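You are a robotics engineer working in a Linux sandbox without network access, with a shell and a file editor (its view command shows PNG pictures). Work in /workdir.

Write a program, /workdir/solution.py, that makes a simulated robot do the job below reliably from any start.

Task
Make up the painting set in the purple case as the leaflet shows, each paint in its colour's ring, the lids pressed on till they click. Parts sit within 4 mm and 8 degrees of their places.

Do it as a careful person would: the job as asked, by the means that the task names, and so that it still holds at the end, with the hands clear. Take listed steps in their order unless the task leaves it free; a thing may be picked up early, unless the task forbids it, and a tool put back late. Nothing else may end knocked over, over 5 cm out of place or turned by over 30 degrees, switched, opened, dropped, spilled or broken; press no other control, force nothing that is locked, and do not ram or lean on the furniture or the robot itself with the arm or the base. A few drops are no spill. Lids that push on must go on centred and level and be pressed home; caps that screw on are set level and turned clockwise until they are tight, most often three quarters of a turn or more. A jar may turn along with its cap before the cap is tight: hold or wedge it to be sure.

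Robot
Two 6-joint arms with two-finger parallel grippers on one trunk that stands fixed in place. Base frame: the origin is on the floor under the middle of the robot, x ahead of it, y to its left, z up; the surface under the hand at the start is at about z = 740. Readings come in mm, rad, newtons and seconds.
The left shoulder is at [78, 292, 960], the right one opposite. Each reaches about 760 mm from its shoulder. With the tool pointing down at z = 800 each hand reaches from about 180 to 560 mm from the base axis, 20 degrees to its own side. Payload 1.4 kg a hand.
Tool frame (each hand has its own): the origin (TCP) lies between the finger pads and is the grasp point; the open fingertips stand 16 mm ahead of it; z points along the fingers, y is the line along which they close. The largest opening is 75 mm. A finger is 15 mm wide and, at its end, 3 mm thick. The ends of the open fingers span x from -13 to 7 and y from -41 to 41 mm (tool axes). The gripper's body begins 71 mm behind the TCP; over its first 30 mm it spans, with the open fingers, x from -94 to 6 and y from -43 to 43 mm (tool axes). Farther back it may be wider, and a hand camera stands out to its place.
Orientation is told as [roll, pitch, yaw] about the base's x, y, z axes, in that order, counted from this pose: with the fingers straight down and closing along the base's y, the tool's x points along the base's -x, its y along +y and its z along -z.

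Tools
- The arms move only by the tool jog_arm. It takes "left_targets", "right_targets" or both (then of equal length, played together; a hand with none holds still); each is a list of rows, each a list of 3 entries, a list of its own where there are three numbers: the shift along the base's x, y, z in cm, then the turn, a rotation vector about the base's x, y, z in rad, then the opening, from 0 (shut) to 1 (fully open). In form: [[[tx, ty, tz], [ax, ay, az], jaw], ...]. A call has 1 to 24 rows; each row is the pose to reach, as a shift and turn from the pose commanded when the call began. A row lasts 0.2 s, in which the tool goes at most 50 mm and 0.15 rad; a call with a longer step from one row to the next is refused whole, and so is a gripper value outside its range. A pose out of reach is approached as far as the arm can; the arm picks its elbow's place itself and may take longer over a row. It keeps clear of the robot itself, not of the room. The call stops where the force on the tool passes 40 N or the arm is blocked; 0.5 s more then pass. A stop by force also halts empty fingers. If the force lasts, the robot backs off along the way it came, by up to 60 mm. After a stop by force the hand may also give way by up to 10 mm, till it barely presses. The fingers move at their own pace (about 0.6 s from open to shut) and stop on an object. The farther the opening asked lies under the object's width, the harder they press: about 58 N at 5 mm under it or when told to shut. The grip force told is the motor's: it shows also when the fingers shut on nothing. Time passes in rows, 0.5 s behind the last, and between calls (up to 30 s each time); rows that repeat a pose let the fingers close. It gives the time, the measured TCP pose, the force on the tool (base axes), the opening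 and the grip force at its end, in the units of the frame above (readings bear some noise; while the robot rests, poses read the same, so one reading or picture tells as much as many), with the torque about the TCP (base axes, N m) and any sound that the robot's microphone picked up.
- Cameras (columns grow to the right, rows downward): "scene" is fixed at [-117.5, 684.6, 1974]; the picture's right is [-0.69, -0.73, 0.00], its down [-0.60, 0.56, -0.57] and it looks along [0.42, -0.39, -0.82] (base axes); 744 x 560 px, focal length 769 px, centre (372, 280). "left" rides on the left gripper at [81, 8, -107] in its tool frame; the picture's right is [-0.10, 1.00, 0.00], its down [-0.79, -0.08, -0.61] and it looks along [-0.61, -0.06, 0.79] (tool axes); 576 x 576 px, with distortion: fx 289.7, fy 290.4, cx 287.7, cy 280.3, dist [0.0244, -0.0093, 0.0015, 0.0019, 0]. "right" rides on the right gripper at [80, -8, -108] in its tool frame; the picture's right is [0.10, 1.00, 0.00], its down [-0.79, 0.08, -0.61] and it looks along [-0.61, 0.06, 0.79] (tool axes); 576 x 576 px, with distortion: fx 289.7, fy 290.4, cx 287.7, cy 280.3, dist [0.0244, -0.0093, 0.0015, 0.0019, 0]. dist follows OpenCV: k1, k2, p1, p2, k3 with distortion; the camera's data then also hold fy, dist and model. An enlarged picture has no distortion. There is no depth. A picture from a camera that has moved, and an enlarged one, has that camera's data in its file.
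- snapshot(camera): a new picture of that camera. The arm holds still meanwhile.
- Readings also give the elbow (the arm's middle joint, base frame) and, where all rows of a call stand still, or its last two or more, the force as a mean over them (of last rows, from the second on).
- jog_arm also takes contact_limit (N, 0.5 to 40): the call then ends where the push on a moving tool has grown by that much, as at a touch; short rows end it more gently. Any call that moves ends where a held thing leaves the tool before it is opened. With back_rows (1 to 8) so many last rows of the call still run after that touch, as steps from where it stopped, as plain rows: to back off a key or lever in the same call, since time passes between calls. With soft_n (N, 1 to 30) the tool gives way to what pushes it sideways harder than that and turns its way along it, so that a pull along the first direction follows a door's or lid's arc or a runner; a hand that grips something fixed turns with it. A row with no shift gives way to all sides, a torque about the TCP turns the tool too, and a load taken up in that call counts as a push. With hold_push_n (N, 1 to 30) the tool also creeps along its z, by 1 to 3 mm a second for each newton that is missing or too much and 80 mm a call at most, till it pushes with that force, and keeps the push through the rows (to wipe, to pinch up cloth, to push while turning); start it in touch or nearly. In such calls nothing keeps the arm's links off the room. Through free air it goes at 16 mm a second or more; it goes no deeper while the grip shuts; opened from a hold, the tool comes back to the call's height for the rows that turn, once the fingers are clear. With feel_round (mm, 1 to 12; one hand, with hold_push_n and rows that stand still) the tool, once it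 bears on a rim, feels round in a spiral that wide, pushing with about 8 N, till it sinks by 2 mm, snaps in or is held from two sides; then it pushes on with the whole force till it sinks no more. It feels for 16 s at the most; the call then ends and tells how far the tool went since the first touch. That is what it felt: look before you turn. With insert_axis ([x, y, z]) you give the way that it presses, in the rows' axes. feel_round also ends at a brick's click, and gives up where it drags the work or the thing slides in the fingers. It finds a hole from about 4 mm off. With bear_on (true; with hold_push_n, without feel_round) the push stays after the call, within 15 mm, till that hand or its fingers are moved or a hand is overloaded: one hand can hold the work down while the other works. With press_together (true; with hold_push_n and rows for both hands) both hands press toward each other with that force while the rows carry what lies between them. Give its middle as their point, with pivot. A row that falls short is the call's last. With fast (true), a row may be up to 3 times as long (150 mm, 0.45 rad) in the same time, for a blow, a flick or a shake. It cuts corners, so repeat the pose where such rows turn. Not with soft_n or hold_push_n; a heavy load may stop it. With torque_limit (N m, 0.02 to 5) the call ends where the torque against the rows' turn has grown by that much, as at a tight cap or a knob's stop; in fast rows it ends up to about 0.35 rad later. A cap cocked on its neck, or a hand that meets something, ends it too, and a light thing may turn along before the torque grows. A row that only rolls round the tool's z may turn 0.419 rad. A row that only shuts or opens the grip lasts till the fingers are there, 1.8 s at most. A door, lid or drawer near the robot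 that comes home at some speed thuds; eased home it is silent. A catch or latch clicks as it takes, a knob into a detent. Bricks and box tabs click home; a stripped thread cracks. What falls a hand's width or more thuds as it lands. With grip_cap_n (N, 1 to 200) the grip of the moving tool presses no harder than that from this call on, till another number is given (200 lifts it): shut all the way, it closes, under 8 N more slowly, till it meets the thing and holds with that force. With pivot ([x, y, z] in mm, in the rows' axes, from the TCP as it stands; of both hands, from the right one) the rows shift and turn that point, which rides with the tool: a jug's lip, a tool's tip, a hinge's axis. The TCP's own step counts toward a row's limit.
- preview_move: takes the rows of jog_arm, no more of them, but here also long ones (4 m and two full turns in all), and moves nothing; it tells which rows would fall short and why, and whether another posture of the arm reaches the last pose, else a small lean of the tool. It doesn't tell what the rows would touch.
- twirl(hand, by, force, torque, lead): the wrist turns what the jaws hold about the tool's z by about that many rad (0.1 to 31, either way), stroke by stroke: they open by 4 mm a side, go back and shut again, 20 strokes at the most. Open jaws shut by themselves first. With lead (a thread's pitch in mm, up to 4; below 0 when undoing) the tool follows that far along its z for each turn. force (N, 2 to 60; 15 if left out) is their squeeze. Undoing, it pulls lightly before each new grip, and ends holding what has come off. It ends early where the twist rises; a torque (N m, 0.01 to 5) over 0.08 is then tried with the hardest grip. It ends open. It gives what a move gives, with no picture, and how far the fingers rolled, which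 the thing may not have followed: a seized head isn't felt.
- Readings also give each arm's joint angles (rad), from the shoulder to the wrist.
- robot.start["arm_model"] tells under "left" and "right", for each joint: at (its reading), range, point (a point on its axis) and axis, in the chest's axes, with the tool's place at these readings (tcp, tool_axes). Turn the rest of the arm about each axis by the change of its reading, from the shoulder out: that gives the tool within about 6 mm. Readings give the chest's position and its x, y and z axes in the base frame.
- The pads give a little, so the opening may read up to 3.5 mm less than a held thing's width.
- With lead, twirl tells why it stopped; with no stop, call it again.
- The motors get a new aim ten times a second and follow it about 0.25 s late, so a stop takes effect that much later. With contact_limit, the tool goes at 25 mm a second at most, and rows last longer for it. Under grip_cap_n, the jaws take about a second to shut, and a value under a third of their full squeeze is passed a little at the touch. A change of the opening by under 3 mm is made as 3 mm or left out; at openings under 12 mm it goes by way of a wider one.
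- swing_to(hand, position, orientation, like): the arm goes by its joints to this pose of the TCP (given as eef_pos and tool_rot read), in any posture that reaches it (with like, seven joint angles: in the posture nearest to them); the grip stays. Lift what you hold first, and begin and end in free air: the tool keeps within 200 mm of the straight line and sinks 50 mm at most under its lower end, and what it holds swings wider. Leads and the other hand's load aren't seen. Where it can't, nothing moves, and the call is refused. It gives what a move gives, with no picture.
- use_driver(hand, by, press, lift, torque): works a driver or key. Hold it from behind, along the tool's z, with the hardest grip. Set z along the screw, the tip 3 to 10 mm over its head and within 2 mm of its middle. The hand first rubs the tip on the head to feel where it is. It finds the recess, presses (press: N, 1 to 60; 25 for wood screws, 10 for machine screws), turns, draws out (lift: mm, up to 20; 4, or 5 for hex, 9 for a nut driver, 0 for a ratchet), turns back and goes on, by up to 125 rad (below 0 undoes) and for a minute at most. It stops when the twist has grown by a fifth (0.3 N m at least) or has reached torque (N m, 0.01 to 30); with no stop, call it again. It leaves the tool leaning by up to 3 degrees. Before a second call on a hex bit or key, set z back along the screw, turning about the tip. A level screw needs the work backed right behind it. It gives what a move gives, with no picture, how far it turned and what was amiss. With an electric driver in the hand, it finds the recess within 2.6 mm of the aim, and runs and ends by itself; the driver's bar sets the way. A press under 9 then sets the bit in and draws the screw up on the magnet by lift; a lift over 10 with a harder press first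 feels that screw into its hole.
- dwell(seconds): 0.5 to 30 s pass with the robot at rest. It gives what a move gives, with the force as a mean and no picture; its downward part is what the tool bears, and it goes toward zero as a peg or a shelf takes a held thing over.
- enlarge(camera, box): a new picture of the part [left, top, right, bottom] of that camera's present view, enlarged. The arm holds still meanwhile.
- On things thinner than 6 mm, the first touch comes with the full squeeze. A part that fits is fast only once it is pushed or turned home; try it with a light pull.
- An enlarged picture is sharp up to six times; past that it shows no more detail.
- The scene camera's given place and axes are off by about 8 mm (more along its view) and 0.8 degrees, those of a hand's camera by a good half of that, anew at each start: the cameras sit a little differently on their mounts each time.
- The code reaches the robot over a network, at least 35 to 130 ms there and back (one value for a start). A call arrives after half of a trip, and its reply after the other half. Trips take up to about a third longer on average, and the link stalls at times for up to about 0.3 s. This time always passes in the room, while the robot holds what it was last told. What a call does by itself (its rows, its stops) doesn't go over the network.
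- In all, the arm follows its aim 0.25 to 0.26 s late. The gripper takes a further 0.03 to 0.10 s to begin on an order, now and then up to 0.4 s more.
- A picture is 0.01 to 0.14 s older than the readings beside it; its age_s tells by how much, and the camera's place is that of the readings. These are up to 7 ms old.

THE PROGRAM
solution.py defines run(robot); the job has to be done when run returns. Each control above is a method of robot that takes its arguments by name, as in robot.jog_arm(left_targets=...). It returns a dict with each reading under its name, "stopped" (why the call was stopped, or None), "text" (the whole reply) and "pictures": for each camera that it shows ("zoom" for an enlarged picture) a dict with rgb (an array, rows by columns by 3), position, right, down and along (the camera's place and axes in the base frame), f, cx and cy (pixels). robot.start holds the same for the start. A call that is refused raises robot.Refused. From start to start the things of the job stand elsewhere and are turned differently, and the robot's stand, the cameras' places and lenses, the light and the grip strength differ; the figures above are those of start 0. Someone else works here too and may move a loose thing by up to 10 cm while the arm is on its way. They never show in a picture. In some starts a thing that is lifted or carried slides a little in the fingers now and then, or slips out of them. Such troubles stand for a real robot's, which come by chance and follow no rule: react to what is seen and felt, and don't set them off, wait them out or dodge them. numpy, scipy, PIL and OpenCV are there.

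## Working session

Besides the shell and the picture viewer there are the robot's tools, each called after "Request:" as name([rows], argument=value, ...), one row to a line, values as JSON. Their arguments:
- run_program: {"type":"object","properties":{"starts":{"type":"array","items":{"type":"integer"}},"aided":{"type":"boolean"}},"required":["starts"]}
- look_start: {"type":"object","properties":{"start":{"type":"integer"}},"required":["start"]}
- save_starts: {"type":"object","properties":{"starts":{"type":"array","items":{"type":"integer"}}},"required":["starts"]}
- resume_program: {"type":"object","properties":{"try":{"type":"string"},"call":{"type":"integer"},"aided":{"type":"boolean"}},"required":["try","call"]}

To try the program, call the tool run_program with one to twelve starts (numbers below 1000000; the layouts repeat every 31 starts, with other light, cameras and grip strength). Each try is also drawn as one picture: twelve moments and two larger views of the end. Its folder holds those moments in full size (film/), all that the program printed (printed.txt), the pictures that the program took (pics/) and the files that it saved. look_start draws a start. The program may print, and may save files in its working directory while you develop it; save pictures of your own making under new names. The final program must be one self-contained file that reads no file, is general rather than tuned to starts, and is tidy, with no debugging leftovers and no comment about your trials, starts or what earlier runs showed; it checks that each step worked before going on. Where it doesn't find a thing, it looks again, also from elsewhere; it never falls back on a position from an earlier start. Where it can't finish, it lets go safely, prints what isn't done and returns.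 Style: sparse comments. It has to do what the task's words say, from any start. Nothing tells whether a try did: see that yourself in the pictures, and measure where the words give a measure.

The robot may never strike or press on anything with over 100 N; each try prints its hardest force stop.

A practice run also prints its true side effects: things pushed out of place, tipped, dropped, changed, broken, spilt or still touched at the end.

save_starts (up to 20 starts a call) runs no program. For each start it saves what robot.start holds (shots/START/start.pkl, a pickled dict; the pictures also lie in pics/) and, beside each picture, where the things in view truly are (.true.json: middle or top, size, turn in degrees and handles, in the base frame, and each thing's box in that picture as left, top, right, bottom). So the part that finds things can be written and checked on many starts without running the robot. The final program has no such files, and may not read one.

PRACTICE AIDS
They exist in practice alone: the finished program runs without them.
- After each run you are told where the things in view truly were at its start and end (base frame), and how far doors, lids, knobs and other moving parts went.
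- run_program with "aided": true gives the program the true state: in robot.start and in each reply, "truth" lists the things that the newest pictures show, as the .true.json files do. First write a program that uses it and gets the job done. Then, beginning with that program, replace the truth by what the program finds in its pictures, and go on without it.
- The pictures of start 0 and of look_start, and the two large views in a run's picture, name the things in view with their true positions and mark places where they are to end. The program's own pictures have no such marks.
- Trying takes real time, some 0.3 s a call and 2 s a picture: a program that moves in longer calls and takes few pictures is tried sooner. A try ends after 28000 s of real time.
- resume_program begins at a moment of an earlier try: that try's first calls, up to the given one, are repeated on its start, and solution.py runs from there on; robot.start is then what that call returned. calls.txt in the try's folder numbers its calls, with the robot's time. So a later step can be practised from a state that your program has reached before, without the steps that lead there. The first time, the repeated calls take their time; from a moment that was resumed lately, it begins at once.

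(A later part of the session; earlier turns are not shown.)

```bash
cd /workdir && cat src/40_arm.py src/50_rig.py src/55_world.py
```

```text
LOW = np.array([-2.58, -1.53, 0.27, -1.53, 0.06, -2.05])
HIGH = np.array([3.0, 2.05, 3.05, 1.53, 3.08, 2.05])
TOOL = np.array([44.0, 0.0, 166.3])
PARKED = np.array([-1.75, -0.5, 2.0, 1.5, np.pi / 2, 0.0])


def root(hand):
    return np.array([60.0, 300.0 * SIDE[hand], 960.0])


def links(hand, q):
    s = SIDE[hand]
    steps = [pose(root(hand), rz(-s * q[..., 0])), pose((20, 0, 0), ry(q[..., 1])), pose((0, 0, 264), ry(q[..., 2])),
             pose((-60, 0, 245), ry(q[..., 3])), pose((0, 0, 74), rx(-s * (q[..., 4] - np.pi / 2))),
             pose(R=rz(-s * q[..., 5])) @ pose(TOOL)]
    for i in range(1, 6):
        steps[i] = steps[i - 1] @ steps[i]
    return steps


def forward(hand, q):
    return links(hand, q)[-1]


def inverse(hand, T):
    """Joint angles for tool poses, and by how many mm the stretched arm would overreach them."""
    s, R = SIDE[hand], T[..., :3, :3]
    w = T[..., :3, 3] - R @ TOOL - root(hand)
    azimuth = np.arctan2(w[..., 1], w[..., 0])
    M = rz(-azimuth) @ R
    pitch, side = np.arctan2(M[..., 0, 2], M[..., 2, 2]) % (2 * np.pi), -np.arcsin(M[..., 1, 2].clip(-1, 1))
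    N = rx(-side) @ ry(-pitch) @ M
    u, v = norm(w[..., :2]) - 20 - 74 * np.sin(pitch), w[..., 2] - 74 * np.cos(pitch)
    upper, fore = 264.0, np.hypot(60, 245)
    bend = np.arccos(((u * u + v * v - upper ** 2 - fore ** 2) / (2 * upper * fore)).clip(-1, 1))
    q2 = np.arctan2(u, v) - np.arctan2(fore * np.sin(bend), upper + fore * np.cos(bend))
    q3 = bend + np.arctan2(60, 245)
    q = vec(-s * azimuth, q2, q3, pitch - q2 - q3, np.pi / 2 - s * side, -s * np.arctan2(N[..., 1, 0], N[..., 0, 0]))
    return q, upper + fore - np.hypot(u, v)


def flex(hand, q):
    """How far the links' weight bends each joint beyond its reading."""
    L = links(hand, q)
    joints = [T[..., :3, 3] for T in L]
    middles = [(A + B) / 2 for A, B in zip(joints[1:4], joints[2:5])]
    middles += [(L[4] @ [0, 0, 20, 1])[..., :3], (L[5] @ [-39, 0, -96, 1])[..., :3]]
    bent = np.zeros(q.shape)
    for j, give in enumerate((0.036, 0.023, 0.64, 1.25), 1):
        lever = sum(w * (p - joints[j]) for p, w in zip(middles[j - 1:], (11.8, 9.8, 4.4, 3.9, 5.9)[j - 1:]))
        axis = -SIDE[hand] * L[j][..., :3, 0] if j == 4 else L[j][..., :3, 1]
        bent[..., j] = (np.cross(lever, -UP) * axis).sum(-1) / 1000 * give * DEG
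    return bent


def attitude(heading, tilt=0.0, lean=0.0):
    """The tool's axes: facing `heading`, the closing line leaning, the fingers tilted forward about it."""
    return rz(heading) @ rx(lean) @ ry(-tilt) @ DOWN


def polar(hand, T):
    """A tool pose as radius, azimuth, height, heading off the azimuth, tilt and lean of the closing line."""
    d, R = T[:3, 3] - root(hand), T[:3, :3] @ DOWN
    azimuth, heading = np.arctan2(d[1], d[0]), np.arctan2(-R[0, 1], R[1, 1])
    return np.array([norm(d[:2]), azimuth, T[2, 3], wrap(heading - azimuth), np.arctan2(R[2, 0], R[2, 2]),
                     np.arcsin(R[2, 1])])


def from_polar(hand, c):
    r, azimuth, z, heading, tilt, lean = np.moveaxis(c, -1, 0)
    p = vec(r * np.cos(azimuth) + root(hand)[0], r * np.sin(azimuth) + root(hand)[1], z)
    return pose(p, attitude(azimuth + heading, tilt, lean))


def sweep(hand, A, B, n):
    """Poses from A to B, straight but for keeping off the arm's base; what is level at both ends stays level."""
    c = np.linspace(polar(hand, A), polar(hand, B), n)
    d = np.linspace(A[:2, 3], B[:2, 3], n) - root(hand)[:2]
    c[:, 0], c[:, 1] = np.maximum(norm(d), min(c[0, 0], c[-1, 0], 400)), np.arctan2(d[:, 1], d[:, 0])
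    return from_polar(hand, c)


class Calibration:
    """A Kalman filter for the arms' true joint zeros, bases and camera mounts, the scene camera and the case."""
    PART = {"left": slice(0, 17), "right": slice(17, 34), "scene": slice(34, 40), "case": slice(40, 43)}

    def __init__(self, mounts):
        self.mounts = mounts
        arm = np.r_[np.array([1.8, 0.6, 0.8, 3, 2.5, 2.5]) * DEG, 24, 22, 3, 0.25 * DEG, 0.35 * DEG,
                    [4.5] * 3, [0.4 * DEG] * 3]
        self.cov = np.diag(np.r_[arm, arm, [12.0] * 3, [1.0 * DEG] * 3, 0, 0, 0] ** 2)
        self.x = np.zeros(43)
        self.x[[1, 18]], self.x[[10, 27]] = 0.65 * DEG, -1.0 * DEG

    def of(self, name, x=None):
        return (self.x if x is None else x)[self.PART[name]]

    def base(self, hand, x=None):
        return nudged(pose(root(hand)), np.r_[self.of(hand, x)[6:11], 0]) @ pose(-root(hand))

    def offsets(self, hand, q, x=None):
        return self.of(hand, x)[:6] + flex(hand, q)

    def tool(self, hand, q, x=None):
        return self.base(hand, x) @ forward(hand, q + self.offsets(hand, q, x))

    def joints(self, hand, T):
        q, spare = inverse(hand, inv(self.base(hand)) @ T)
        return q - self.offsets(hand, q), spare

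    def mount(self, hand, x=None):
        return nudged(self.mounts[hand], self.of(hand, x)[11:])

    def camera(self, view, x=None):
        if view.name == "scene":
            return nudged(view.given, self.of("scene", x))
        read = view.given @ inv(self.mounts[view.name])
        return self.tool(view.name, view.q, x) @ inv(forward(view.name, view.q)) @ read @ self.mount(view.name, x)

    def case(self, x=None):
        return flat(*self.of("case", x))

    def loosen_case(self, mm):
        self.cov[40:, 40:] += np.diag([mm, mm, mm / 120]) ** 2

    def learn(self, name, predict, seen, information, noise):
        """Takes in a seen pose; gives how many spreads it lay off the prediction."""
        cov = np.linalg.inv(information + stiffness(100, 30)) + np.linalg.inv(noise)
        x = self.x
        for _ in range(3):
            T = predict(x)
            J = np.zeros((6, len(x)))
            for i in np.r_[self.PART[name], self.PART["case"]]:
                J[:, i] = between(T, predict(x + 1e-5 * (np.arange(len(x)) == i))) / 1e-5
            off = between(T, seen) + J @ (x - self.x)
            S = J @ self.cov @ J.T + cov
            surprise = np.sqrt(off @ np.linalg.solve(S, off) / 6)
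            gain = self.cov @ J.T @ np.linalg.inv(S + cov * max(surprise ** 2 / 4 - 1, 0))
            x = self.x + gain @ off
        self.x, self.cov = x, self.cov - gain @ J @ self.cov
        self.cov = (self.cov + self.cov.T) / 2
        return surprise


class Rig:
    """Moves the arms and takes pictures in true, calibrated coordinates."""
    LAG = np.array([4.0, 6.0, 3.0, 3.0, 4.0, 3.5]) / 1000
    PACE = 0.2

    def __init__(self, robot):
        self.robot, self.state = robot, robot.start
        self.pictures = robot.start["pictures"]
        self.aim = {hand: self.reading(hand) for hand in SIDE}
        self.jaw = {hand: 75.0 for hand in SIDE}
        self.light = {name: View(picture).light for name, picture in self.pictures.items()}
        self.parked = {hand: False for hand in SIDE}
        self.cal = Calibration({hand: inv(self.reading(hand)) @ given_pose(self.pictures[hand]) for hand in SIDE})

    def reading(self, hand):
        R = Rotation.from_euler("xyz", self.state[hand + "_tool_rot"]).as_matrix()
        return pose(self.state[hand + "_eef_pos"], R @ DOWN)

    def q(self, hand):
        return np.delete(self.state[hand + "_joint angles"], 2)

    def opening(self, hand):
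        return self.state[hand + "_opening"]

    def tool(self, hand):
        q = self.q(hand)
        return self.cal.tool(hand, q) @ inv(forward(hand, q)) @ self.reading(hand)

    def command(self, hand, T):
        return forward(hand, self.cal.joints(hand, T)[0].clip(LOW, HIGH))

    def swing(self, hand, q):
        T = forward(hand, q)
        self.state = self.robot.swing_to(hand=hand, position=T[:3, 3].tolist(), like=np.insert(q, 2, 0).tolist(),
                                         orientation=Rotation.from_matrix(T[:3, :3] @ DOWN).as_euler("xyz").tolist())
        self.aim[hand] = T

    def play(self, hand, aims, jaws=None, **options):
        """Sends commanded poses as rows, one each."""
        jaws = np.broadcast_to(self.jaw[hand] if jaws is None else jaws, len(aims)).clip(0, 75)
        for i in range(0, len(aims), 24):
            steps = [between(self.aim[hand], T) for T in aims[i:i + 24]]
            rows = [[(x[:3] / 10).tolist(), x[3:].tolist(), float(jaw / 75)] for x, jaw in zip(steps, jaws[i:])]
            self.state = self.robot.jog_arm(**{hand + "_targets": rows}, **options)
            self.aim[hand], self.jaw[hand] = aims[i:i + 24][-1], jaws[i:i + 24][-1]
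            if self.state["stopped"]:
                self.aim[hand] = self.reading(hand)
                return False
        return True

    def route(self, hand, stations, step=45.0):
        """Commanded poses through true tool poses, eased in and out, with the joints' lag allowed for at the end."""
        stations = [self.tool(hand)] + list(stations)
        aims, share = [], np.linspace(0, 1, 41)
        for A, B in zip(stations, stations[1:]):
            q = self.cal.joints(hand, sweep(hand, A, B, len(share)))[0]
            if A is stations[0]:
                q += (1 - share[:, None]) ** 2 * (inverse(hand, self.aim[hand])[0] - q[0])
            if B is stations[-1]:
                q += share[:, None] ** 2 * self.LAG * np.tanh((q[-1] - q[-9]) / 0.0008)
            q = q.clip(LOW, HIGH)
            dense = forward(hand, q)
            moves = np.array([between(S, T) for S, T in zip(dense, dense[1:])])
            cost = np.r_[0, np.cumsum(np.max([norm(moves[:, :3]) / step, norm(moves[:, 3:]) / 0.14,
                                              abs(np.diff(q, axis=0)).max(1) / self.PACE], 0) + 1e-6)]
            k = np.arange(int(cost[-1] + 2.6)) + 0.5
            marks = np.cumsum(np.minimum(np.minimum(k, k[::-1]) / 2.2, 1))
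            aims += list(forward(hand, vec(*[np.interp(marks / marks[-1] * cost[-1], cost, c) for c in q.T])))
        return self.spaced(hand, aims)

    def spaced(self, hand, aims):
        out = [self.aim[hand]]
        for T in aims:
            A, x = out[-1], between(out[-1], T)
            n = int(max(norm(x[:3]) / 49.5, norm(x[3:]) / 0.148)) + 1
            out += [nudged(A, x * k / n) for k in range(1, n + 1)]
        return out[1:]

    def move(self, hand, *stations, jaw=None, step=45.0, **options):
        return self.play(hand, self.route(hand, stations, step), jaw, **options)

    def settle(self, hand, T, within=0.6, tries=3):
        """Works off what the tool still lacks of a pose close by; gives the remainder."""
        want = self.cal.joints(hand, T)[0]
        for _ in range(tries):
            off = between(self.tool(hand), T)
            if norm(off[:3]) < within and norm(off[3:]) < 1.5 * DEG:
                break
            q, sent = self.q(hand), inverse(hand, self.aim[hand])[0]
            way = np.tanh((want - q) / 0.001)
            pull = (self.LAG - (sent - q) * np.sign(way)).clip(0, 2 * self.LAG) * way
            self.play(hand, self.spaced(hand, [forward(hand, (sent + want - q + 0.8 * pull).clip(LOW, HIGH))]))
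            note("settle", off[:3], between(self.tool(hand), T)[:3])  # dev
        return between(self.tool(hand), T)

    def shift(self, hand, *steps, **options):
        """Rows of shifts in mm from the present command."""
        aims = [pose(step) @ self.aim[hand] for step in steps]
        return self.play(hand, aims, **options)

    def grip(self, hand, jaw, **options):
        return self.play(hand, [self.aim[hand]], jaw, **options)

    def look(self, name, box=None, margin=1.5):
        height, width = self.pictures[name]["rgb"].shape[:2]
        reply = self.robot.enlarge(camera=name, box=[float(b) for b in (box or (0, 0, width, height))])
        view = View(reply["pictures"]["zoom"], name, self.light[name])
        self.light[name] = view.light
        if name != "scene":
            view.q, view.opening = self.q(name), self.opening(name)
            hide_gripper(view, self.cal.mount(name), margin)
        for hand in SIDE:
            if hand != name and (name == "scene" or not self.parked[hand]):
                hide_arm(view, self.cal.camera(view), self.cal.base(hand) @ np.array(links(hand, self.q(hand))))
        return view

    def look_at(self, name, points):
        """An enlarged picture that takes in these points."""
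        p = self.pictures[name]
        cam = nudged(given_pose(p), self.cal.of("scene")) if name == "scene" else \
            self.tool(name) @ self.cal.mount(name)
        v = apply(inv(cam), points)
        size = np.array(p["rgb"].shape[1::-1])
        u = (p["f"] * v[:, :2] / np.maximum(v[:, 2:], 1) + [p["cx"], p["cy"]]).clip(0, size)
        half = size / 2 * max((np.ptp(u, axis=0) / size).max(), 1 / 6)
        middle = ((u.max(0) + u.min(0)) / 2).clip(half, size - half)
        return self.look(name, [*(middle - half), *(middle + half)])


class Part:
    def __init__(self, model, T):
        self.model, self.pose = model, T
        self.place = None

    @property
    def xy(self):
        return self.pose[:2, 3]


def level(T):
    return flat(*T[:2, 3], yaw_of(T), T[2, 3])


def rectangle(x0, x1, y0, y1):
    return np.array([[x0, y0, 0], [x1, y0, 0], [x1, y1, 0], [x0, y1, 0]], float)


def disc(radius):
    n = int(radius)
    return (norm(vec(*np.mgrid[-n:n + 1, -n:n + 1])) <= radius).astype(np.uint8)


class World:
    """The table as seen so far: its bare places, the leaflet, the brushes' rest and the parts."""
    LOW, HIGH, CELL = np.array([0.0, -800.0]), np.array([1100.0, 900.0]), 2.0

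    def __init__(self, cal):
        self.cal, self.parts, self.rests, self.leaflet = cal, [], [], None
        self.grid = vec(*np.meshgrid(*[np.arange(a, b, self.CELL) for a, b in zip(self.LOW, self.HIGH)]))
        self.seen, self.green, self.pale, self.dark = np.zeros((4,) + self.grid.shape[:2], bool)

    def cell(self, P):
        return (P[..., :2] - self.LOW) / self.CELL

    def on_case(self, P, margin=0.0):
        case = self.cal.case()
        return (abs((P[..., :2] - case[:2, 3]) @ case[:2, :2]) < [160 + margin, 104 + margin]).all(-1)

    def behind_leaflet(self, P):
        if self.leaflet is None:
            return np.full(P.shape[:-1], -1.0)
        Q = (P[..., :2] - self.leaflet[:2, 3]) @ self.leaflet[:2, :2]
        return np.where(abs(Q[..., 1]) < 225, Q[..., 0], -1.0)

    def chart(self, view, cam):
        logs, shown, P = view.plan_view(cam, TABLE, self.LOW, self.HIGH, self.CELL)
        shown &= norm(P[..., :2] - cam[:2, 3]) < 2.2 * (cam[2, 3] - TABLE)
        light, plain = logs.mean(-1) - view.light, abs(greenness(logs) - 0.02) < 0.065
        self.seen |= shown
        self.green |= shown & table_green(logs)
        self.pale |= shown & plain & (light > -0.7)
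        self.dark |= shown & plain & (light < -0.8)

    def find_leaflet(self):
        """Its foot is the long border between the table and paper behind the case."""
        side = (self.pale & ~self.green).astype(np.float32)[::2, ::2] - self.green[::2, ::2]
        P = self.grid[::2, ::2]
        d = P - self.cal.case()[:2, 3]
        allowed = (d[..., 0] > 120) & (d[..., 0] < 420) & (abs(d[..., 1]) < 160)
        best = 0.45
        for yaw in np.arange(-14, 15, 2) * DEG:
            Q = vec(*np.meshgrid(np.arange(-80, 81, 4), np.arange(-216, 217, 4))) @ rz(yaw)[:2, :2]
            template = (np.sign(Q[..., 0]) * (abs(Q) < [18, 205]).all(-1)).astype(np.float32)
            score = cv2.filter2D(side, -1, template / abs(template).sum()) * allowed
            if score.max() > best:
                best, self.leaflet = score.max(), flat(*P.reshape(-1, 2)[score.argmax()], yaw)

    def mat(self):
        dark = cv2.morphologyEx((self.dark & ~self.green).astype(np.float32), cv2.MORPH_OPEN, disc(5))
        return 3 * cv2.morphologyEx(dark, cv2.MORPH_CLOSE, disc(20))

    def ground(self, model, xy):
        """The height of the foot of a part that lies here."""
        if model.name == "brush" and any(norm(T[:2, 3] - xy) < 12 for T in self.rests):
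            return TABLE + model.rest
        return TABLE + float(sample(self.mat(), self.cell(xy)[None, None])[0, 0])

    def heights(self, without=None):
        """How high things stand over the table, cell by cell."""
        H = np.maximum(self.mat(), (3.5 * self.behind_leaflet(self.grid)).clip(0, 320).astype(np.float32))

        def draw(T, P, height):
            cv2.fillPoly(H, [np.round(self.cell(apply(T, P)) * 8).astype(np.int32)], float(height), shift=3)

        for T in self.rests:
            draw(T, rectangle(-22, 22, -45, 51), 5)
            draw(T, rectangle(-22, 22, -40, -26), 14)
            draw(T, rectangle(-22, 22, 28, 42), 14)
        case = self.cal.case()
        draw(case, rectangle(-160, 160, -104, 104), RIM)
        draw(case, rectangle(-153, 153, -97, 97), FOAM)
        for slot in SLOTS:
            draw(case, lifted(CASE.holes[slot], 0), FLOOR)
        for part in sorted(self.parts, key=lambda p: self.pose_of(p)[2, 3] + p.model.height):
            if part is not without:
                T = self.pose_of(part)
                draw(T, lifted(part.model.rim, 0), T[2, 3] - TABLE + part.model.height + 1)
        return H

    def pose_of(self, part):
        return self.cal.case() @ home(part.model, part.place) if part.place else part.pose

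    def clearance(self, H, P):
        """The least height of each set of points over the map H."""
        i = self.cell(P).round().astype(int)
        under = H[i[..., 1].clip(0, H.shape[0] - 1), i[..., 0].clip(0, H.shape[1] - 1)]
        return (P[..., 2] - TABLE - under).min(-1)

    def bare_spots(self, H, radius):
        bare = cv2.morphologyEx(self.green.astype(np.uint8), cv2.MORPH_CLOSE, disc(16)) & (H == 0)
        room = cv2.distanceTransform(bare.astype(np.uint8), cv2.DIST_L2, 5)[::5, ::5] * self.CELL
        P = self.grid[::5, ::5]
        room[(P[..., 0] > 660) | (abs(P[..., 1]) > 600)] = 0
        spots = []
        while room.max() > radius:
            spots.append(P.reshape(-1, 2)[np.minimum(room, radius + 35).argmax()])
            room[norm(P - spots[-1]) < 45] = 0
        return np.reshape(spots, (-1, 2))

    def loose(self, name=None):
        return [p for p in self.parts if not p.place and name in (None, p.model.name)]

    def missing(self, name):
        return COUNTS.get(name, 1) - sum(p.model.name == name for p in self.parts)

    def absorb(self, fit):
        """Takes a sighting as the known part nearest to it, or as a new one."""
        T, name = level(fit.pose), fit.model.name
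        here = [p for p in self.loose() if norm(p.xy - T[:2, 3]) < (30 if p.model is fit.model else 20)]
        same = [p for p in here if p.model is fit.model]
        if not same and self.missing(name) <= 0:
            if name in COUNTS or fit.share < 0.7 or not self.loose(name):
                return None
            same = self.loose(name)
        part = same[0] if same else Part(fit.model, T)
        part.pose = T
        self.parts = [p for p in self.parts if p not in here and p is not part] + [part]
        return part


COUNTS = {"lid": len(PAINTS), "brush": len(SLOTS)}
LID_ON = FLOOR + 20.5


def home(model, place):
    """Where a part ends, in the case's frame."""
    return flat(*{**FIGURES, **PAINTS, **SLOTS}[place], 0, LID_ON if model.name == "lid" else FLOOR)
```

```bash
cd /workdir && cat src/57_plan.py src/60_sight.py
```

```text
HEADINGS = np.arange(36) * 10 * DEG
TILTS = np.array([0, 10, 19, 27, 34, 40, 45, 49, 52, 55, 58]) * DEG
PAD = resample(np.array([[5.7, 16.3], [-6.5, 16.3], [-46, -27.5], [5.7, -27.5]]), 0.5)


def pad_span(tilt, height):
    """From the TCP: the pad's lowest level, and how far back and ahead it reaches within `height` above that."""
    Q = np.insert(PAD, 1, 0, axis=1) @ attitude(0, tilt).T
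    low = Q[:, 2].min()
    x = Q[Q[:, 2] <= low + height, 0]
    return low, x.min(), x.max()


def pinch(P, N, back, ahead):
    """For pads from x = back to ahead closing along y: the middle, the width and how askew the contacts push."""
    inside = (P[:, 0] > back) & (P[:, 0] < ahead)
    if inside.sum() < 8:
        return 0.0, 0.0, np.pi
    P, N = P[inside], N[inside]
    touch = [s * P[:, 1] > (s * P[:, 1]).max() - 0.35 for s in (1, -1)]
    width, (a, b) = np.ptp(P[:, 1]), [P[t, 0] for t in touch]
    skew = np.arctan2(max(a.min() - b.max(), b.min() - a.max(), 0), width)
    slope = max(np.arcsin(max(N[t, 0].min(), -N[t, 0].max(), 0)) for t in touch)
    return (P[:, 1].max() + P[:, 1].min()) / 2, width, max(skew, 0.7 * slope)


class Grasps:
    """The ways to hold a part, as arrays; `pose` is the tool in the part's frame.

    Those not marked `firm` hold it high and near its edge, only to bring it within reach."""

    def __init__(self, model):
        rows = list(self.of_brush() if model.name == "brush" else self.of_upright(model))
        self.pose, self.heading, self.tilt, self.width, self.opening, self.cost, self.firm = map(np.array, zip(*rows))
        if model.name == "brush":
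            self.twins = pose((0, 0, 5)) @ pose(R=ry(np.arange(-6, 7) * 12 * DEG)) @ pose((0, 0, -5))
        else:
            n = model.symmetry or len(HEADINGS)
            self.twins = flat(0, 0, np.arange(n) * 2 * np.pi / n, 0)

    @staticmethod
    def of_brush():
        for i in (9, 27):
            for j, tilt in enumerate(TILTS[:8]):
                low, back, ahead = pad_span(tilt, 4)
                for lean in np.arange(-3, 4) * 12 * DEG:
                    G = pose((0, 0, 5), rz(HEADINGS[i]) @ rx(lean)) @ pose((-(back + ahead) / 2, 0, -4 - low),
                                                                          attitude(0, tilt))
                    yield G, i, j, 10.0, 24.0, (lean / 0.5) ** 2, True

    @staticmethod
    def of_upright(model):
        levels = {"lid": (2.8, 5.0)}.get(model.name, (12.0, 21.0) if model.name in PAINTS else (5.5, 9.0))
        rim = resample(model.rim, 0.5)
        shifts = (0, 3, -3, 6, -6) if model.symmetry else (0,)
        for j, tilt in enumerate(TILTS):
            for firm, foot in zip((True, False), levels):
                if not firm and tilt < 44 * DEG:
                    continue
                low, back, ahead = pad_span(tilt, min(model.height - 1.5 - foot, 9))
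                _, far_back, far_ahead = pad_span(tilt, model.height + 2 - foot)
                middle, half = (back + ahead) / 2, (ahead - back) / 2
                for i, heading in enumerate(HEADINGS):
                    P, N = rim @ rz(heading)[:2, :2], outward(rim) @ rz(heading)[:2, :2]
                    options = []
                    for shift in shifts if firm else (-5, -9, -13) if model.symmetry else (-3,):
                        pinches = [pinch(P, N, shift + e - half, shift + e + half) for e in (0, -1.5, 1.5)]
                        askew = np.mean([p[2] for p in pinches])
                        options.append(((askew / (13 * DEG)) ** 2 + (shift / 6) ** 2 * firm, shift, *pinches[0][:2]))
                    for cost, shift, y, width in [min(options)] if firm else options:
                        x = shift - middle
                        swept = P[(P[:, 0] > x + far_back - 3) & (P[:, 0] < x + far_ahead + 3), 1]
                        if cost < 4:
                            yield (pose(R=rz(heading)) @ pose((x, y, foot - low), attitude(0, tilt)), i, j, width,
                                   min(2 * abs(swept - y).max() + 13, 75), cost + 4 * (not firm), firm)


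class Move:
    """One pick and place: `grasp` is the tool in the part's frame; `goal` is a pose in the case or on the table."""

    def __init__(self, hand, grasps, i, goal, place, cost):
        self.hand, self.goal, self.place, self.cost = hand, goal, place, cost
        self.grasp, self.width, self.opening = grasps.pose[i], grasps.width[i], grasps.opening[i]


class Planner:
    def __init__(self, world):
        self.world, self.cal = world, world.cal
        self.grasps = {}

    def points(self, hand, T, opening):
        P, side = hand_points(self.cal.mount(hand))
        return apply(T, P) + (np.asarray(opening)[..., None] * side / 2)[..., None] * T[..., None, :3, 1]

    def maps(self, part):
        H = self.world.heights(part)
        return H, cv2.dilate(H, disc(1.5)), cv2.dilate(H, disc(4))

    def strain(self, hand, T, opening, maps, least=0.7):
        """The cost of standing at tool poses: infinite out of reach or in collision."""
        shape, T = T.shape[:-2], T.reshape(-1, 4, 4)
        opening, cost = np.broadcast_to(opening, shape).ravel(), np.full(len(T), np.inf)
        q, spare = inverse(hand, inv(self.cal.base(hand)) @ T)
        i = np.flatnonzero((spare > 0.5) & (q > LOW - 0.15).all(1) & (q < HIGH + 0.15).all(1))
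        both = np.array([self.cal.joints(hand, raised(T[i], dz))[0] for dz in (0, 50)])
        room = np.delete(np.minimum(both - LOW, HIGH - both), 2, axis=2).min((0, 2), initial=9)
        ok = (room > 0.02) & (both[0, :, 2] > LOW[2]) & (both[0, :, 2] < 2.6)
        i, room = i[ok], room[ok]
        for k in range(0, len(i), 2000):
            some = i[k:k + 2000]
            P = self.points(hand, T[some], opening[some])
            tight, wide = [self.world.clearance(H, P) for H in maps[1:]]
            cost[some] = np.where(tight < least, np.inf, 2.0 * (wide < 0) + (2 - tight).clip(0))
        tilt = np.arccos((-T[i, 2, 2]).clip(-1, 1))
        cost[i] += (tilt / 0.75) ** 4 + 4 * (1 - room / 0.25).clip(0) ** 2 + 3 * (1 - spare[i] / 20).clip(0) ** 2
        return cost.reshape(shape)

    def plan(self, part, places, busy=None, least=0.7):
        """The first move of the cheapest way into one of the places, by way of the table where need be."""
        model, case, maps = part.model, self.cal.case(), self.maps(part)
        if model.name not in self.grasps:
            self.grasps[model.name] = Grasps(model)
        g = self.grasps[model.name]
        goals = np.concatenate([home(model, place) @ g.twins for place in places])
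        take, leave, target = {}, {}, {}
        for hand in SIDE:
            take[hand] = self.strain(hand, part.pose @ g.pose, g.opening, maps, least) + g.cost + 1.5 * (hand != busy)
            kinds = np.flatnonzero(g.firm & ((g.heading == 0) | bool(model.symmetry)))
            T = raised(case @ goals, short_of_home(model))[:, None] @ g.pose[kinds]
            cost = 2 * self.strain(hand, T, g.width[kinds] + RELEASE, maps, least)
            leave[hand], target[hand] = np.full(len(g.pose), np.inf), np.zeros((len(g.pose), 2), int)
            if model.symmetry:
                leave[hand][kinds], target[hand][kinds, 0] = cost.min(0), cost.argmin(0)
            else:
                for n, k in enumerate(kinds):
                    alike = g.firm & (g.tilt == g.tilt[k])
                    leave[hand][alike], target[hand][alike, 0] = cost[:, n].min(), cost[:, n].argmin()
                    target[hand][alike, 1] = g.heading[alike]
        moves = []
        for hand in SIDE:
            i = (take[hand] + leave[hand]).argmin()
            k, back = target[hand][i]
            moves.append(Move(hand, g, i, goals[k] @ flat(0, 0, -HEADINGS[back], 0), places[k // len(g.twins)],
                              take[hand][i] + leave[hand][i]))
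        if min(m.cost for m in moves) > STOPOVER:
            moves += self.by_table(model, g, maps, take, leave)
        best = min(moves, key=lambda m: m.cost)
        return best if np.isfinite(best.cost) else None

    def by_table(self, model, g, maps, take, leave):
        spots = self.world.bare_spots(maps[0], model.radius + 12)
        if not len(spots):
            return []
        turned = (np.arange(len(HEADINGS))[:, None] + g.heading) % len(HEADINGS)
        costs = {}
        for hand in SIDE:
            table = np.full((len(spots), len(HEADINGS), len(TILTS), 2), np.inf, np.float32)
            for j, firm in set(zip(g.tilt, g.firm)):
                alike = np.flatnonzero((g.tilt == j) & (g.firm == firm))
                i = alike[g.cost[alike].argmin()]
                T = flat(spots[:, :1], spots[:, 1:], HEADINGS - HEADINGS[g.heading[i]]) @ g.pose[i]
                table[:, :, j, int(firm)] = self.strain(hand, T, g.opening[alike].max(), maps)
            costs[hand] = table[:, turned, g.tilt, g.firm.astype(int)]
        to_go = dict(leave)
        for _ in range(3):
            onward = np.min([(costs[h] + to_go[h] + g.cost).min(2) for h in SIDE], 0) + STOPOVER
            via = {h: (costs[h] + onward[..., None]).reshape(-1, len(g.pose)) for h in SIDE}
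            to_go = {h: np.minimum(leave[h], via[h].min(0)) for h in SIDE}
        moves = []
        for hand in SIDE:
            total = take[hand] + via[hand].min(0)
            i = total.argmin()
            spot, k = divmod(via[hand][:, i].argmin(), len(HEADINGS))
            moves.append(Move(hand, g, i, flat(*spots[spot], HEADINGS[k]), None, total[i]))
        return moves


STOPOVER = 9.0
RELEASE = 7.0


def short_of_home(model):
    """How far above its end a part is let go, so that the fingers stay off the case."""
    return 4.0 if model.name in FIGURES else 3.0 if model.name == "brush" else 0.0


class Setback(Exception):
    """A step did not turn out as planned."""


def body_points(model):
    return np.r_[lifted(model.rim[::2], 0), lifted(model.rim[::2], model.height)]


def in_frame(T, mm, deg):
    """A prior whose spreads are given along the axes of T."""
    M = np.kron(np.eye(2), T[:3, :3])
    return M @ stiffness(mm, deg) @ M.T


class Sight:
    """Keeps the calibration and the world up to date from pictures."""

    def __init__(self, rig, world):
        self.rig, self.cal, self.world = rig, rig.cal, world

    def mask(self, view, cam, bodies):
        """Hides (model, pose) pairs in a copy of the view."""
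        view = copy.copy(view)
        view.hidden = view.hidden.copy()
        for model, T in bodies:
            P = apply(T, body_points(model))
            depth = (P - cam[:3, 3]) @ cam[:3, 2]
            if depth.min() > 10:
                view.hide(view.project(cam, P), 1.0 * view.f / depth.mean())
        return view

    def bodies(self, without=None):
        return [(p.model, self.world.pose_of(p)) for p in self.world.parts if p is not without]

    def case_corners(self, margin=25):
        return apply(self.cal.case(), [[x * (160 + margin), y * (104 + margin), FOAM] for x in (-1, 1) for y in (-1, 1)])

    def case(self, view, bodies=(), rough=False):
        """The case's pose as it shows in this view, or None."""
        filled = [p.place for p in self.world.parts if p.place]
        cam = self.cal.camera(view)
        view = self.mask(view, cam, bodies)
        eye = inv(self.cal.case()) @ cam
        if rough:
            eye = align_case_roughly(view, eye, stiffness(20, 4))
        eye, information, good, share = align_case(view, eye, stiffness(10, 3), filled)
        if good < 60 or share < 0.4:
            note("no case", view.name, good, share)  # dev
            return None
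        noise = stiffness(0.05, 0.01) if view.name == "scene" else stiffness(0.5, 0.15)
        surprise = self.cal.learn(view.name, lambda x: inv(self.cal.case(x)) @ self.cal.camera(view, x), eye,
                                  information, noise)
        cam = self.cal.camera(view)
        eye = align_case(view, inv(self.cal.case()) @ cam, stiffness(1.0, 0.25), filled, (4, 3), eye)[0]
        note("case", view.name, good, share, surprise)  # dev
        return cam @ inv(eye)

    def fingers(self, view):
        mount, information = align_fingers(view, self.cal.mount(view.name), (12, 8, 4, 3))
        if information is None:
            return False
        self.cal.learn(view.name, lambda x: self.cal.mount(view.name, x), mount, information, stiffness(0.4, 0.15))
        return True

    def scan(self, view, low, high, without=None):
        """Takes in the parts that show on the table between two corners."""
        world, cam = self.world, self.cal.camera(view)

        def skip(P):
            return world.on_case(P, 6) or world.behind_leaflet(P) > 0

        found = []
        for fit in detect(view, cam, low, high, skip):
            if not skip(fit.pose[:3, 3]):
                found.append(world.absorb(fit))
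        note("scan", view.name, [p and (p.model.name, p.xy.round().tolist()) for p in found])  # dev
        return [part for part in found if part]

    def lying(self, view, part, span=22):
        """The part's pose where it is thought to lie, or None."""
        model, cam = part.model, self.cal.camera(view)
        choices = [(model, yaw_of(part.pose) + a * DEG) for a in ((0, -9, 9) if model.symmetry else (0,))]
        fit = best_fit(view, cam, part.pose[:3, 3], choices, span)
        if fit is None or fit.model is not model:
            return None
        T = flat(*fit.pose[:2, 3], yaw_of(fit.pose), self.world.ground(model, fit.pose[:2, 3]))
        fit = Fit(view, cam, model, T, stiffness([15, 15, 1.0], [0.5, 0.5, 15]), (1.5, 1, 1), fit.pose)
        note("lying", model.name, between(part.pose, fit.pose)[:3], fit.pose[2, 3], fit.share, fit.shown)  # dev
        show(view, cam, fit)  # dev
        return fit.pose if fit.share > 0.5 else None

    def in_hand(self, view, model, held):
        """The part's pose in the tool's frame, looked for about `held`, or None."""
        cam = self.cal.camera(view)
        tool = cam @ inv(self.cal.mount(view.name))
        guess = tool @ held
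        best = Fit(view, cam, model, guess, in_frame(tool, [2, 1, 2], [1, 2.5, 2]), (2.5, 1.5, 1, 1))
        if best.share < 0.65:
            wide = in_frame(tool, [10, 1.5, 10], [3, 15, 8])
            for x, z, pitch in itertools.product((0, -5, 5), (0, -5, 5, 10), (0, -12, 12)):
                start = nudged(guess, np.r_[tool[:3, :3] @ [x, 0, z], tool[:3, 1] * pitch * DEG])
                fit = Fit(view, cam, model, guess, wide, (4, 2.5, 1.5, 1), start)
                best = fit if fit.share > best.share + 0.08 else best
        note("in hand", between(guess, best.pose)[:3], between(guess, best.pose)[3:] / DEG, best.share, best.shown)  # dev
        show(view, cam, best)  # dev
        return inv(tool) @ best.pose if best.share > 0.45 else None
```

```bash
cd /workdir && cat src/70_job.py; cat dev/rec.py dev/rp.py dev/pp.py dev/tr.py dev/e1.py dev/q1.py; ls runs shots
```

```text
class Job:
    READY = 930.0

    def __init__(self, robot):
        self.rig = Rig(robot)
        self.cal = self.rig.cal
        self.world = World(self.cal)
        self.sight = Sight(self.rig, self.world)
        self.planner = Planner(self.world)
        self.hand, self.held = None, None

    def use(self, hand):
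        """Brings this arm out over the table, or none, and the other out of its way."""
        rig = self.rig
        if hand == self.hand:
            return
        if self.hand:
            self.travel(self.ready_pose(self.hand), jaw=75)
            rig.swing(self.hand, PARKED)
        if hand:
            rig.swing(hand, self.cal.joints(hand, self.ready_pose(hand))[0])
        self.hand, rig.parked = hand, {h: h != hand for h in SIDE}

    def ready_pose(self, hand):
        return pose((320, 300 * SIDE[hand], self.READY), attitude(0, 10 * DEG))

    def travel(self, T, part=None, jaw=None, step=45.0):
        """Up, across and down to a tool pose, no higher than needed."""
        hand, here = self.hand, self.rig.tool(self.hand)
        P = self.planner.points(hand, np.eye(4), max(self.rig.opening(hand), jaw or 0))
        if part:
            P = np.r_[P, apply(self.held, body_points(part.model))]
        H = cv2.dilate(self.world.heights(part), disc(6))
        for z in np.arange(min(here[2, 3], T[2, 3]), TABLE + 200, 8.0).tolist() + [TABLE + 200]:
            A, B = [raised(S, max(z - S[2, 3], 0)) for S in (here, T)]
            if self.world.clearance(H, apply(sweep(hand, A, B, 40), P)).min() > 14:
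                break
        stations = [A] * int(A[2, 3] > here[2, 3] + 1) + [B] * int(B[2, 3] > T[2, 3] + 1) + [T]
        if not self.rig.move(hand, *stations, jaw=jaw, step=step):
            raise Setback("stopped on the way: " + self.rig.state["stopped"])

    def vantage(self, hand, target, distance, heading, tilt):
        """A tool pose within reach from which the target shows clear of the fingers, or None."""
        d, mount = target - root(hand), self.cal.mount(hand)
        for f, lean, more in itertools.product((1, 0.7, 0.4), (0, 12, -12, 24), (0, 40)):
            R = attitude(np.arctan2(d[1], d[0]) + heading * f * DEG, (tilt + lean) * DEG)
            T = pose(target - R @ apply(mount, (distance + more) * unit(np.array([0, -0.42, 1]))), R)
            q, spare = self.cal.joints(hand, T)
            if spare > 2 and (q > LOW + 0.03).all() and (q < HIGH - 0.03).all() and T[2, 3] > TABLE + 110:
                return T
        return None

    def find_case(self):
        self.use(None)
        view = self.rig.look("scene")
        T = find_case(view, self.cal.camera(view))
        if T is None:
            raise Setback("the case was not found")
        self.cal.x[40:] = T[0, 3], T[1, 3], yaw_of(T)
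        self.cal.loosen_case(40)
        self.sight.case(self.rig.look_at("scene", self.sight.case_corners()), self.sight.bodies(), rough=True)

    def calibrate(self, hand):
        self.use(hand)
        fingers = 0
        for heading, tilt, distance in ((0, 20, 360), (70, 10, 300), (35, 45, 330), (-35, 45, 330), (-70, 10, 300)):
            T = self.vantage(hand, self.cal.case()[:3, 3], distance, heading, tilt)
            if T is not None:
                self.rig.move(hand, T)
                view = self.rig.look(hand)
                self.sight.case(view, rough=True)
                fingers += fingers < 2 and self.sight.fingers(view)

    def survey(self):
        """Looks over the table with the scene camera, tile by tile."""
        self.use(None)
        world, size = self.world, np.array([240.0, 440.0])
        lows = [np.array([x, y]) for x in 130 + size[0] * np.arange(3) for y in -610 + size[1] * np.arange(3)]
        views = [self.rig.look_at("scene", rectangle(-55, size[0] + 55, -55, size[1] + 55) + [*low, TABLE]) for low in lows]
        for view in views + [self.rig.look("scene")] * (world.leaflet is None):
            world.chart(view, self.cal.camera(view))
        world.find_leaflet()
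        for view, low in zip(views, lows):
            self.sight.scan(view, low - 70, low + size + 70)
        if not world.rests:
            world.rests = [p.pose for p in world.loose("brush")]

    def places(self, name):
        taken = [p.place for p in self.world.parts if p.model.name == name]
        return [p for p in {"brush": SLOTS, "lid": PAINTS}.get(name, [name]) if p not in taken]

    def step(self, names):
        for _ in range(40):
            todo = [p for name in names for p in self.world.loose(name)]
            if not todo:
                return
            part = min(todo, key=lambda p: -SIDE[self.hand] * p.xy[1] if self.hand else p.xy[1])
            try:
                self.transfer(part)
            except Setback as setback:
                print(f"{part.model.name}: {setback}")
                self.recover(part)

    def recover(self, part):
        self.rig.grip(self.hand, 75)
        self.world.parts.remove(part)

    def transfer(self, part):
        move = self.approach(part)
        self.pick(part, move)
        if move.place:
            self.insert(part, move)
        else:
            self.set_down(part, move)

    def plan(self, part):
        move = self.planner.plan(part, self.places(part.model.name), self.hand)
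        if move is None:
            raise Setback("no way to take it")
        note("PLAN", part.model.name, part.xy, move.hand, polar(move.hand, move.grasp)[4] / DEG, move.place, move.cost)  # dev
        return move

    def approach(self, part):
        """Brings the open hand over the part and sights it there; gives the move to make."""
        move = self.plan(part)
        for _ in range(4):
            self.use(move.hand)
            hover = raised(part.pose @ move.grasp, 50)
            self.travel(hover, jaw=max(move.opening, 50))
            view = self.rig.look(move.hand)
            T = self.sight.lying(view, part)
            if T is None:
                if part not in self.sight.scan(view, part.xy - 160, part.xy + 160):
                    raise Setback("it is not where it was")
            else:
                part.pose = level(T)
            move = self.plan(part)
            off = between(hover, raised(part.pose @ move.grasp, 50))
            if T is not None and move.hand == self.hand and norm(off[:3]) < 30 and norm(off[3:]) < 25 * DEG:
                return move
        raise Setback("it does not lie still")

    def pick(self, part, move):
        rig, hand = self.rig, self.hand
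        T = part.pose @ move.grasp
        rig.move(hand, raised(T, 35), jaw=move.opening)
        rig.move(hand, raised(T, 3), step=12)
        seen = self.sight.lying(self.close_up(part.model, part.pose), part, 8)
        if seen is None:
            raise Setback("it is not between the fingers")
        part.pose = level(seen)
        T = part.pose @ move.grasp
        rig.move(hand, T, step=4)
        off = rig.settle(hand, T, 1.0)
        rig.grip(hand, 0, grip_cap_n=GRIP)
        note("gripped", off[:3], rig.opening(hand), move.width, rig.state[hand + "_gripper_force"])  # dev
        if not -5 < rig.opening(hand) - move.width < 4:
            raise Setback("the fingers missed it")
        self.held = inv(rig.tool(hand)) @ part.pose
        self.held[1, 3] = inv(move.grasp)[1, 3]
        held = self.sight.in_hand(self.close_up(part.model, part.pose), part.model, self.held)
        self.held = self.held if held is None else held
        rig.move(hand, raised(rig.tool(hand), 25), step=12)

    def close_up(self, model, T):
        return self.rig.look_at(self.hand, apply(T, body_points(model) * [1.5, 1.5, 1]))

    def insert(self, part, move):
        rig, hand, model = self.rig, self.hand, part.model
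        lid = model.name == "lid"
        entry = 9.5 if lid else FOAM - FLOOR
        self.travel(raised(self.cal.case() @ move.goal, entry + 25) @ inv(self.held), part, step=30)
        held = self.sight.in_hand(self.close_up(model, rig.tool(hand) @ self.held), model, self.held)
        if held is None:
            raise Setback("it is not in the fingers")
        self.held = held
        case = self.sight.case(rig.look(hand), self.sight.bodies(part) + [(model, rig.tool(hand) @ held)])
        if case is None:
            raise Setback("the case is not where it was")
        T = case @ move.goal @ inv(held)
        rig.move(hand, raised(T, entry + 3), step=8)
        off = rig.settle(hand, raised(T, entry + 3), 0.5)
        note("over", off[:3], off[3:] / DEG)  # dev
        rig.look(hand)  # dev
        rig.move(hand, raised(T, short_of_home(model) - 2), step=3)
        note("down", between(T, rig.tool(hand))[:3], rig.state[hand + "_force"])  # dev
        if lid:
            self.press_lid(T)
        else:
            for radius in (2.0, 3.5, 5.0):
                if rig.tool(hand)[2, 3] - T[2, 3] < short_of_home(model) + 1.5:
                    break
                self.wiggle(radius, 1.5)
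                note("wiggled", between(T, rig.tool(hand))[:3], rig.state[hand + "_force"])  # dev
        self.release(move)
        part.place = move.place
        view = self.close_up(model, case @ move.goal)
        fit = Fit(view, self.cal.camera(view), model, case @ move.goal, stiffness(3, 8))
        note("placed", between(case @ move.goal, fit.pose)[:3], between(case @ move.goal, fit.pose)[3:] / DEG, fit.share)  # dev
        show(view, self.cal.camera(view), fit)  # dev

    def press_lid(self, T):
        rig, hand = self.rig, self.hand
        rig.grip(hand, 0, grip_cap_n=200)
        for k in range(4):
            rig.shift(hand, (0, 0, -5), (0, 0, -10), (0, 0, -10))
            note("pressed", between(T, rig.tool(hand))[:3], rig.state[hand + "_force"], rig.state["text"][-200:], list(rig.state))  # dev
            if "click" in rig.state["text"]:
                break
        rig.move(hand, rig.tool(hand), step=12)

    def wiggle(self, radius, down):
        ring = lifted(circle(radius, 8), -down * np.arange(1, 9) / 8)
        self.rig.shift(self.hand, *ring, (*ring[0, :2], -down), (0, 0, -down))

    def release(self, move):
        rig, hand = self.rig, self.hand
        rig.grip(hand, move.width + RELEASE)
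        self.held = None
        rig.move(hand, raised(rig.tool(hand), 40), step=15)

    def set_down(self, part, move):
        rig, hand = self.rig, self.hand
        self.travel(raised(move.goal, 25) @ inv(self.held), part, step=30)
        held = self.sight.in_hand(self.close_up(part.model, rig.tool(hand) @ self.held), part.model, self.held)
        if held is None:
            raise Setback("it is not in the fingers")
        T = move.goal @ inv(held)
        rig.move(hand, raised(T, 4), step=8)
        rig.settle(hand, raised(T, 4), 1.5)
        rig.move(hand, raised(T, -2), step=3)
        part.pose = level(rig.tool(hand) @ held)
        self.release(move)

    def run(self):
        for hand in SIDE:
            self.rig.swing(hand, PARKED)
        self.rig.parked = {hand: True for hand in SIDE}
        self.find_case()
        for hand in SIDE:
            self.calibrate(hand)
        self.survey()
        for names in (list(FIGURES), ["brush"], list(PAINTS), ["lid"]):
            self.step(names)
        self.use(None)


GRIP = 25.0


def run(robot):
    Job(robot).run()
"""Wraps the robot: logs every call and picture for offline study."""
import pickle,time,numpy as np,cv2
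class Rec:
    def __init__(s,robot): s.robot=robot; s.start=robot.start; s.Refused=robot.Refused; s.log=[]; s.n=0; s.f=open('log.pkl','wb')
    def note(s,**k): pickle.dump(dict(k,n=s.n),s.f); s.f.flush()
    def __getattr__(s,name):
        def call(**kw):
            t=time.time(); r=getattr(s.robot,name)(**kw); s.n+=1
            out={k:v for k,v in r.items() if k!='pictures'}
            out['pictures']={k:dict(p,rgb=cv2.imencode('.png',p['rgb'])[1]) for k,p in r.get('pictures',{}).items()}
            s.note(call=name,kw=kw,r=out,dt=time.time()-t); return r
        return call
def load(path):
    out=[]; f=open(path if path.endswith('pkl') else path+'/log.pkl','rb')
    while True:
        try: out.append(pickle.load(f))
        except Exception: return out
def pic(l):
    p=l['r']['pictures']['zoom']; return dict(p,rgb=cv2.imdecode(p['rgb'],1))
"""Replay helpers."""
import sys,glob,pickle; sys.path.insert(0,'/workdir/dev')
from core import *; import core; from rec import *; from mont import mont; from common import *
np.set_printoptions(suppress=True,precision=1,linewidth=190)
def rd(r,h): return pose(r[h+'_eef_pos'],Rotation.from_euler('xyz',r[h+'_tool_rot']).as_matrix()@DOWN)
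def qq(r,h): return np.delete(r[h+'_joint angles'],2)
class Run:
    def __init__(s,name):
        s.d=glob.glob('/workdir/runs/'+name+'*')[0]; s.all=load(s.d); s.L={l['n']:l for l in s.all if 'call' in l}
        last={}
        for n in sorted(s.L):
            r=s.L[n]['r']; last.update({k:v for k,v in r.items() if k.startswith(('left','right'))}); r.update(last)
        s.fits=[l for l in s.all if l.get('tag')=='fit']
        n=int(s.d.split('start')[-1]); import json
        j=lambda h:json.load(open(f'{s.d}/pics/000_{h}.json'))
        s.mounts={}
        for l in s.L.values():
            if l['call']=='enlarge' and l['kw']['camera'] in SIDE and l['kw']['camera'] not in s.mounts and l['kw']['box'][2]-l['kw']['box'][0]>570:
                h=l['kw']['camera']; s.mounts[h]=inv(rd(l['r'],h))@given_pose(l['r']['pictures']['zoom'])
    def cal(s,n):
        c=Calibration(s.mounts); f=min(s.fits,key=lambda f:abs(f['n']-n)); c.x=f['x'].copy(); return c
    def view(s,n,cal=None):
        l=s.L[n]; h=l['kw']['camera']; v=View(pic(l),h)
        if h in SIDE: v.q,v.opening=qq(l['r'],h),l['r'][h+'_opening']; hide_gripper(v,(cal or s.cal(n)).mount(h),1.5)
        return v
"""pp.py RUN cols height n n n : montage of the pictures of these calls"""
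import sys; sys.path.insert(0,'/workdir/dev')
from rec import *; from mont import mont
import glob
d=glob.glob('/workdir/runs/'+sys.argv[1]+'*')[0]; L={l['n']:l for l in load(d) if 'call' in l}
ims=[]
for n in map(int,sys.argv[4:]):
    while 'zoom' not in L[n]['r']['pictures']: n-=1
    im=pic(L[n])['rgb'].copy(); cv2.putText(im,str(n),(5,25),0,.9,(255,255,0),2); ims.append(im)
mont(ims,cols=int(sys.argv[2]),h=int(sys.argv[3]) or None)
"""tr.py RUN: changes in the true state along an aided run"""
import sys; sys.path.insert(0,'/workdir/dev')
from rec import *; import glob
d=glob.glob('/workdir/runs/'+sys.argv[1]+'*')[0]; seen={}
for l in load(d):
    for t in l.get('r',{}).get('truth') or []:
        k=t['name']; v=tuple(t['centre'])+(t['yaw'],)
        if len(sys.argv)>2 and not any(a in k for a in sys.argv[2:]): continue
        if v not in seen.setdefault(k,[]):
            if seen[k]: print(l['n'],k,v,{a:b for a,b in t.items() if a not in('name','centre','yaw','box','size')})
            seen[k].append(v)
def _run(self):
    import pickle
    from rp import Run
    R=Run('012_start6'); c=R.cal(46); rig=self.rig; self.cal.x=c.x; self.cal.mounts=c.mounts; h='left'; self.hand=h; rig.parked['right']=True
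    rig.aim[h]=pose(R.L[41]['kw']['position'],Rotation.from_euler('xyz',R.L[41]['kw']['orientation']).as_matrix()@DOWN)
    P=[[560,-28,830,-40,35,0],[250,-37,830,60,0,0],[500,-10,820,-80,0,0],[330,-35,830,0,10,0]]
    for pace in (0.25,0.15):
        rig.PACE=pace
        for p in P:
            t=rig.state['clock']; T=from_polar(h,np.array(p)*[1,DEG,1,DEG,DEG,DEG]); rig.move(h,T); out=[]
            print(pace,'took',round(rig.state['clock']-t,1))
            for k in range(3):
                v=rig.look(h); cam=self.cal.camera(v)
                eye=align_case_roughly(v,inv(c.case())@cam,stiffness(40,10)); eye,H,good,share=align_case(v,eye,stiffness(10,3))
                y=between(cam,c.case()@eye); print('   err',y[:3],y[3:]/DEG,good,'off',between(T,rig.tool(h))[:3],'moved',between(rig.reading(h)@c.mounts[h],v.given)[:3])
                rig.state=rig.robot.dwell(seconds=0.5)
Job.run=_run
_init=Rig.__init__
def _ri(self,robot):
    import pickle
    robot.start['pictures']=pickle.load(open('/workdir/shots/6/start.pkl','rb'))['pictures']; _init(self,robot)
Rig.__init__=_ri
import sys,time; sys.path.insert(0,'dev')
from p1 import *; from common import *
def mk(s):
    st=start(s); rd=lambda h:pose(st[h+'_eef_pos'],Rotation.from_euler('xyz',st[h+'_tool_rot']).as_matrix()@DOWN)
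    cal=Calibration({h:inv(rd(h))@given_pose(st['pictures'][h]) for h in SIDE}); TR=truth(s); t=TR[0]; cal.x[40:]=*t['centre'][:2],t['yaw']*DEG
    W=World(cal); v=View(st['pictures']['scene'],'scene'); case=cal.case()
    eye=align_case_roughly(v,inv(case)@v.given,stiffness(15,1.5)); eye=align_case(v,eye,stiffness(10,1),reaches=(4,3,2))[0]
    W.chart(v,case@eye); W.find_leaflet()
    x0=min(t['centre'][0] for t in TR)-45; W.green[:]=(W.grid[...,0]>x0)&(abs(W.grid[...,1]-60)<640); W.dark[:]=0
    for t in TR[1:]:
        m=MODELS[kind(t['name'])]; yaw=t['yaw']*DEG
        if m.name=='brush': yaw=np.pi+wrap(yaw-np.pi,np.pi)
        p=Part(m,flat(*t['centre'][:2],yaw,t['foot_top_z'][0])); W.parts.append(p)
        if m.name=='brush': W.rests.append(p.pose)
    return W
if __name__=='__main__':
  G={}
  for s in map(int,sys.argv[1:]):
    W=mk(s); P=Planner(W); P.grasps=G; t0=time.time(); out=[]; hand=None
    for name in list(FIGURES)+['brush']+list(PAINTS)+['lid']:
        for p in W.loose(name):
            txt=name[:4]+':'
            for k in range(4):
                places=[q for q in (SLOTS if name=='brush' else PAINTS if name=='lid' else [name]) if not any(o.place==q and o.model is p.model for o in W.parts)]
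                m=P.plan(p,places,hand)
                if m is None: txt+='FAIL'; break
                hand=m.hand; txt+=f"{hand[0]}{polar(hand,m.grasp)[4]/DEG:.0f}"+(f"({m.cost:.0f})" if k==0 else '')
                if m.place: p.place=m.place; break
                p.pose=m.goal
            out.append(txt)
    print(s,'L' if W.leaflet is not None else '-',round(time.time()-t0),' '.join(out),flush=True)
runs:
003_start0
004_start6
005_start6
006_start6
007_start1
007_start11
007_start22
007_start29
008_start12
008_start21
008_start25
008_start6
009_start6
010_start12
010_start6
011_start21
011_start26
011_start30
011_start6
012_start21
012_start6
013_start6
014_start6

shots:
0
1
10
11
12
13
14
15
16
17
18
19
2
20
21
22
23
24
25
26
27
28
29
3
30
31
32
4
5
6
7
8
9
```

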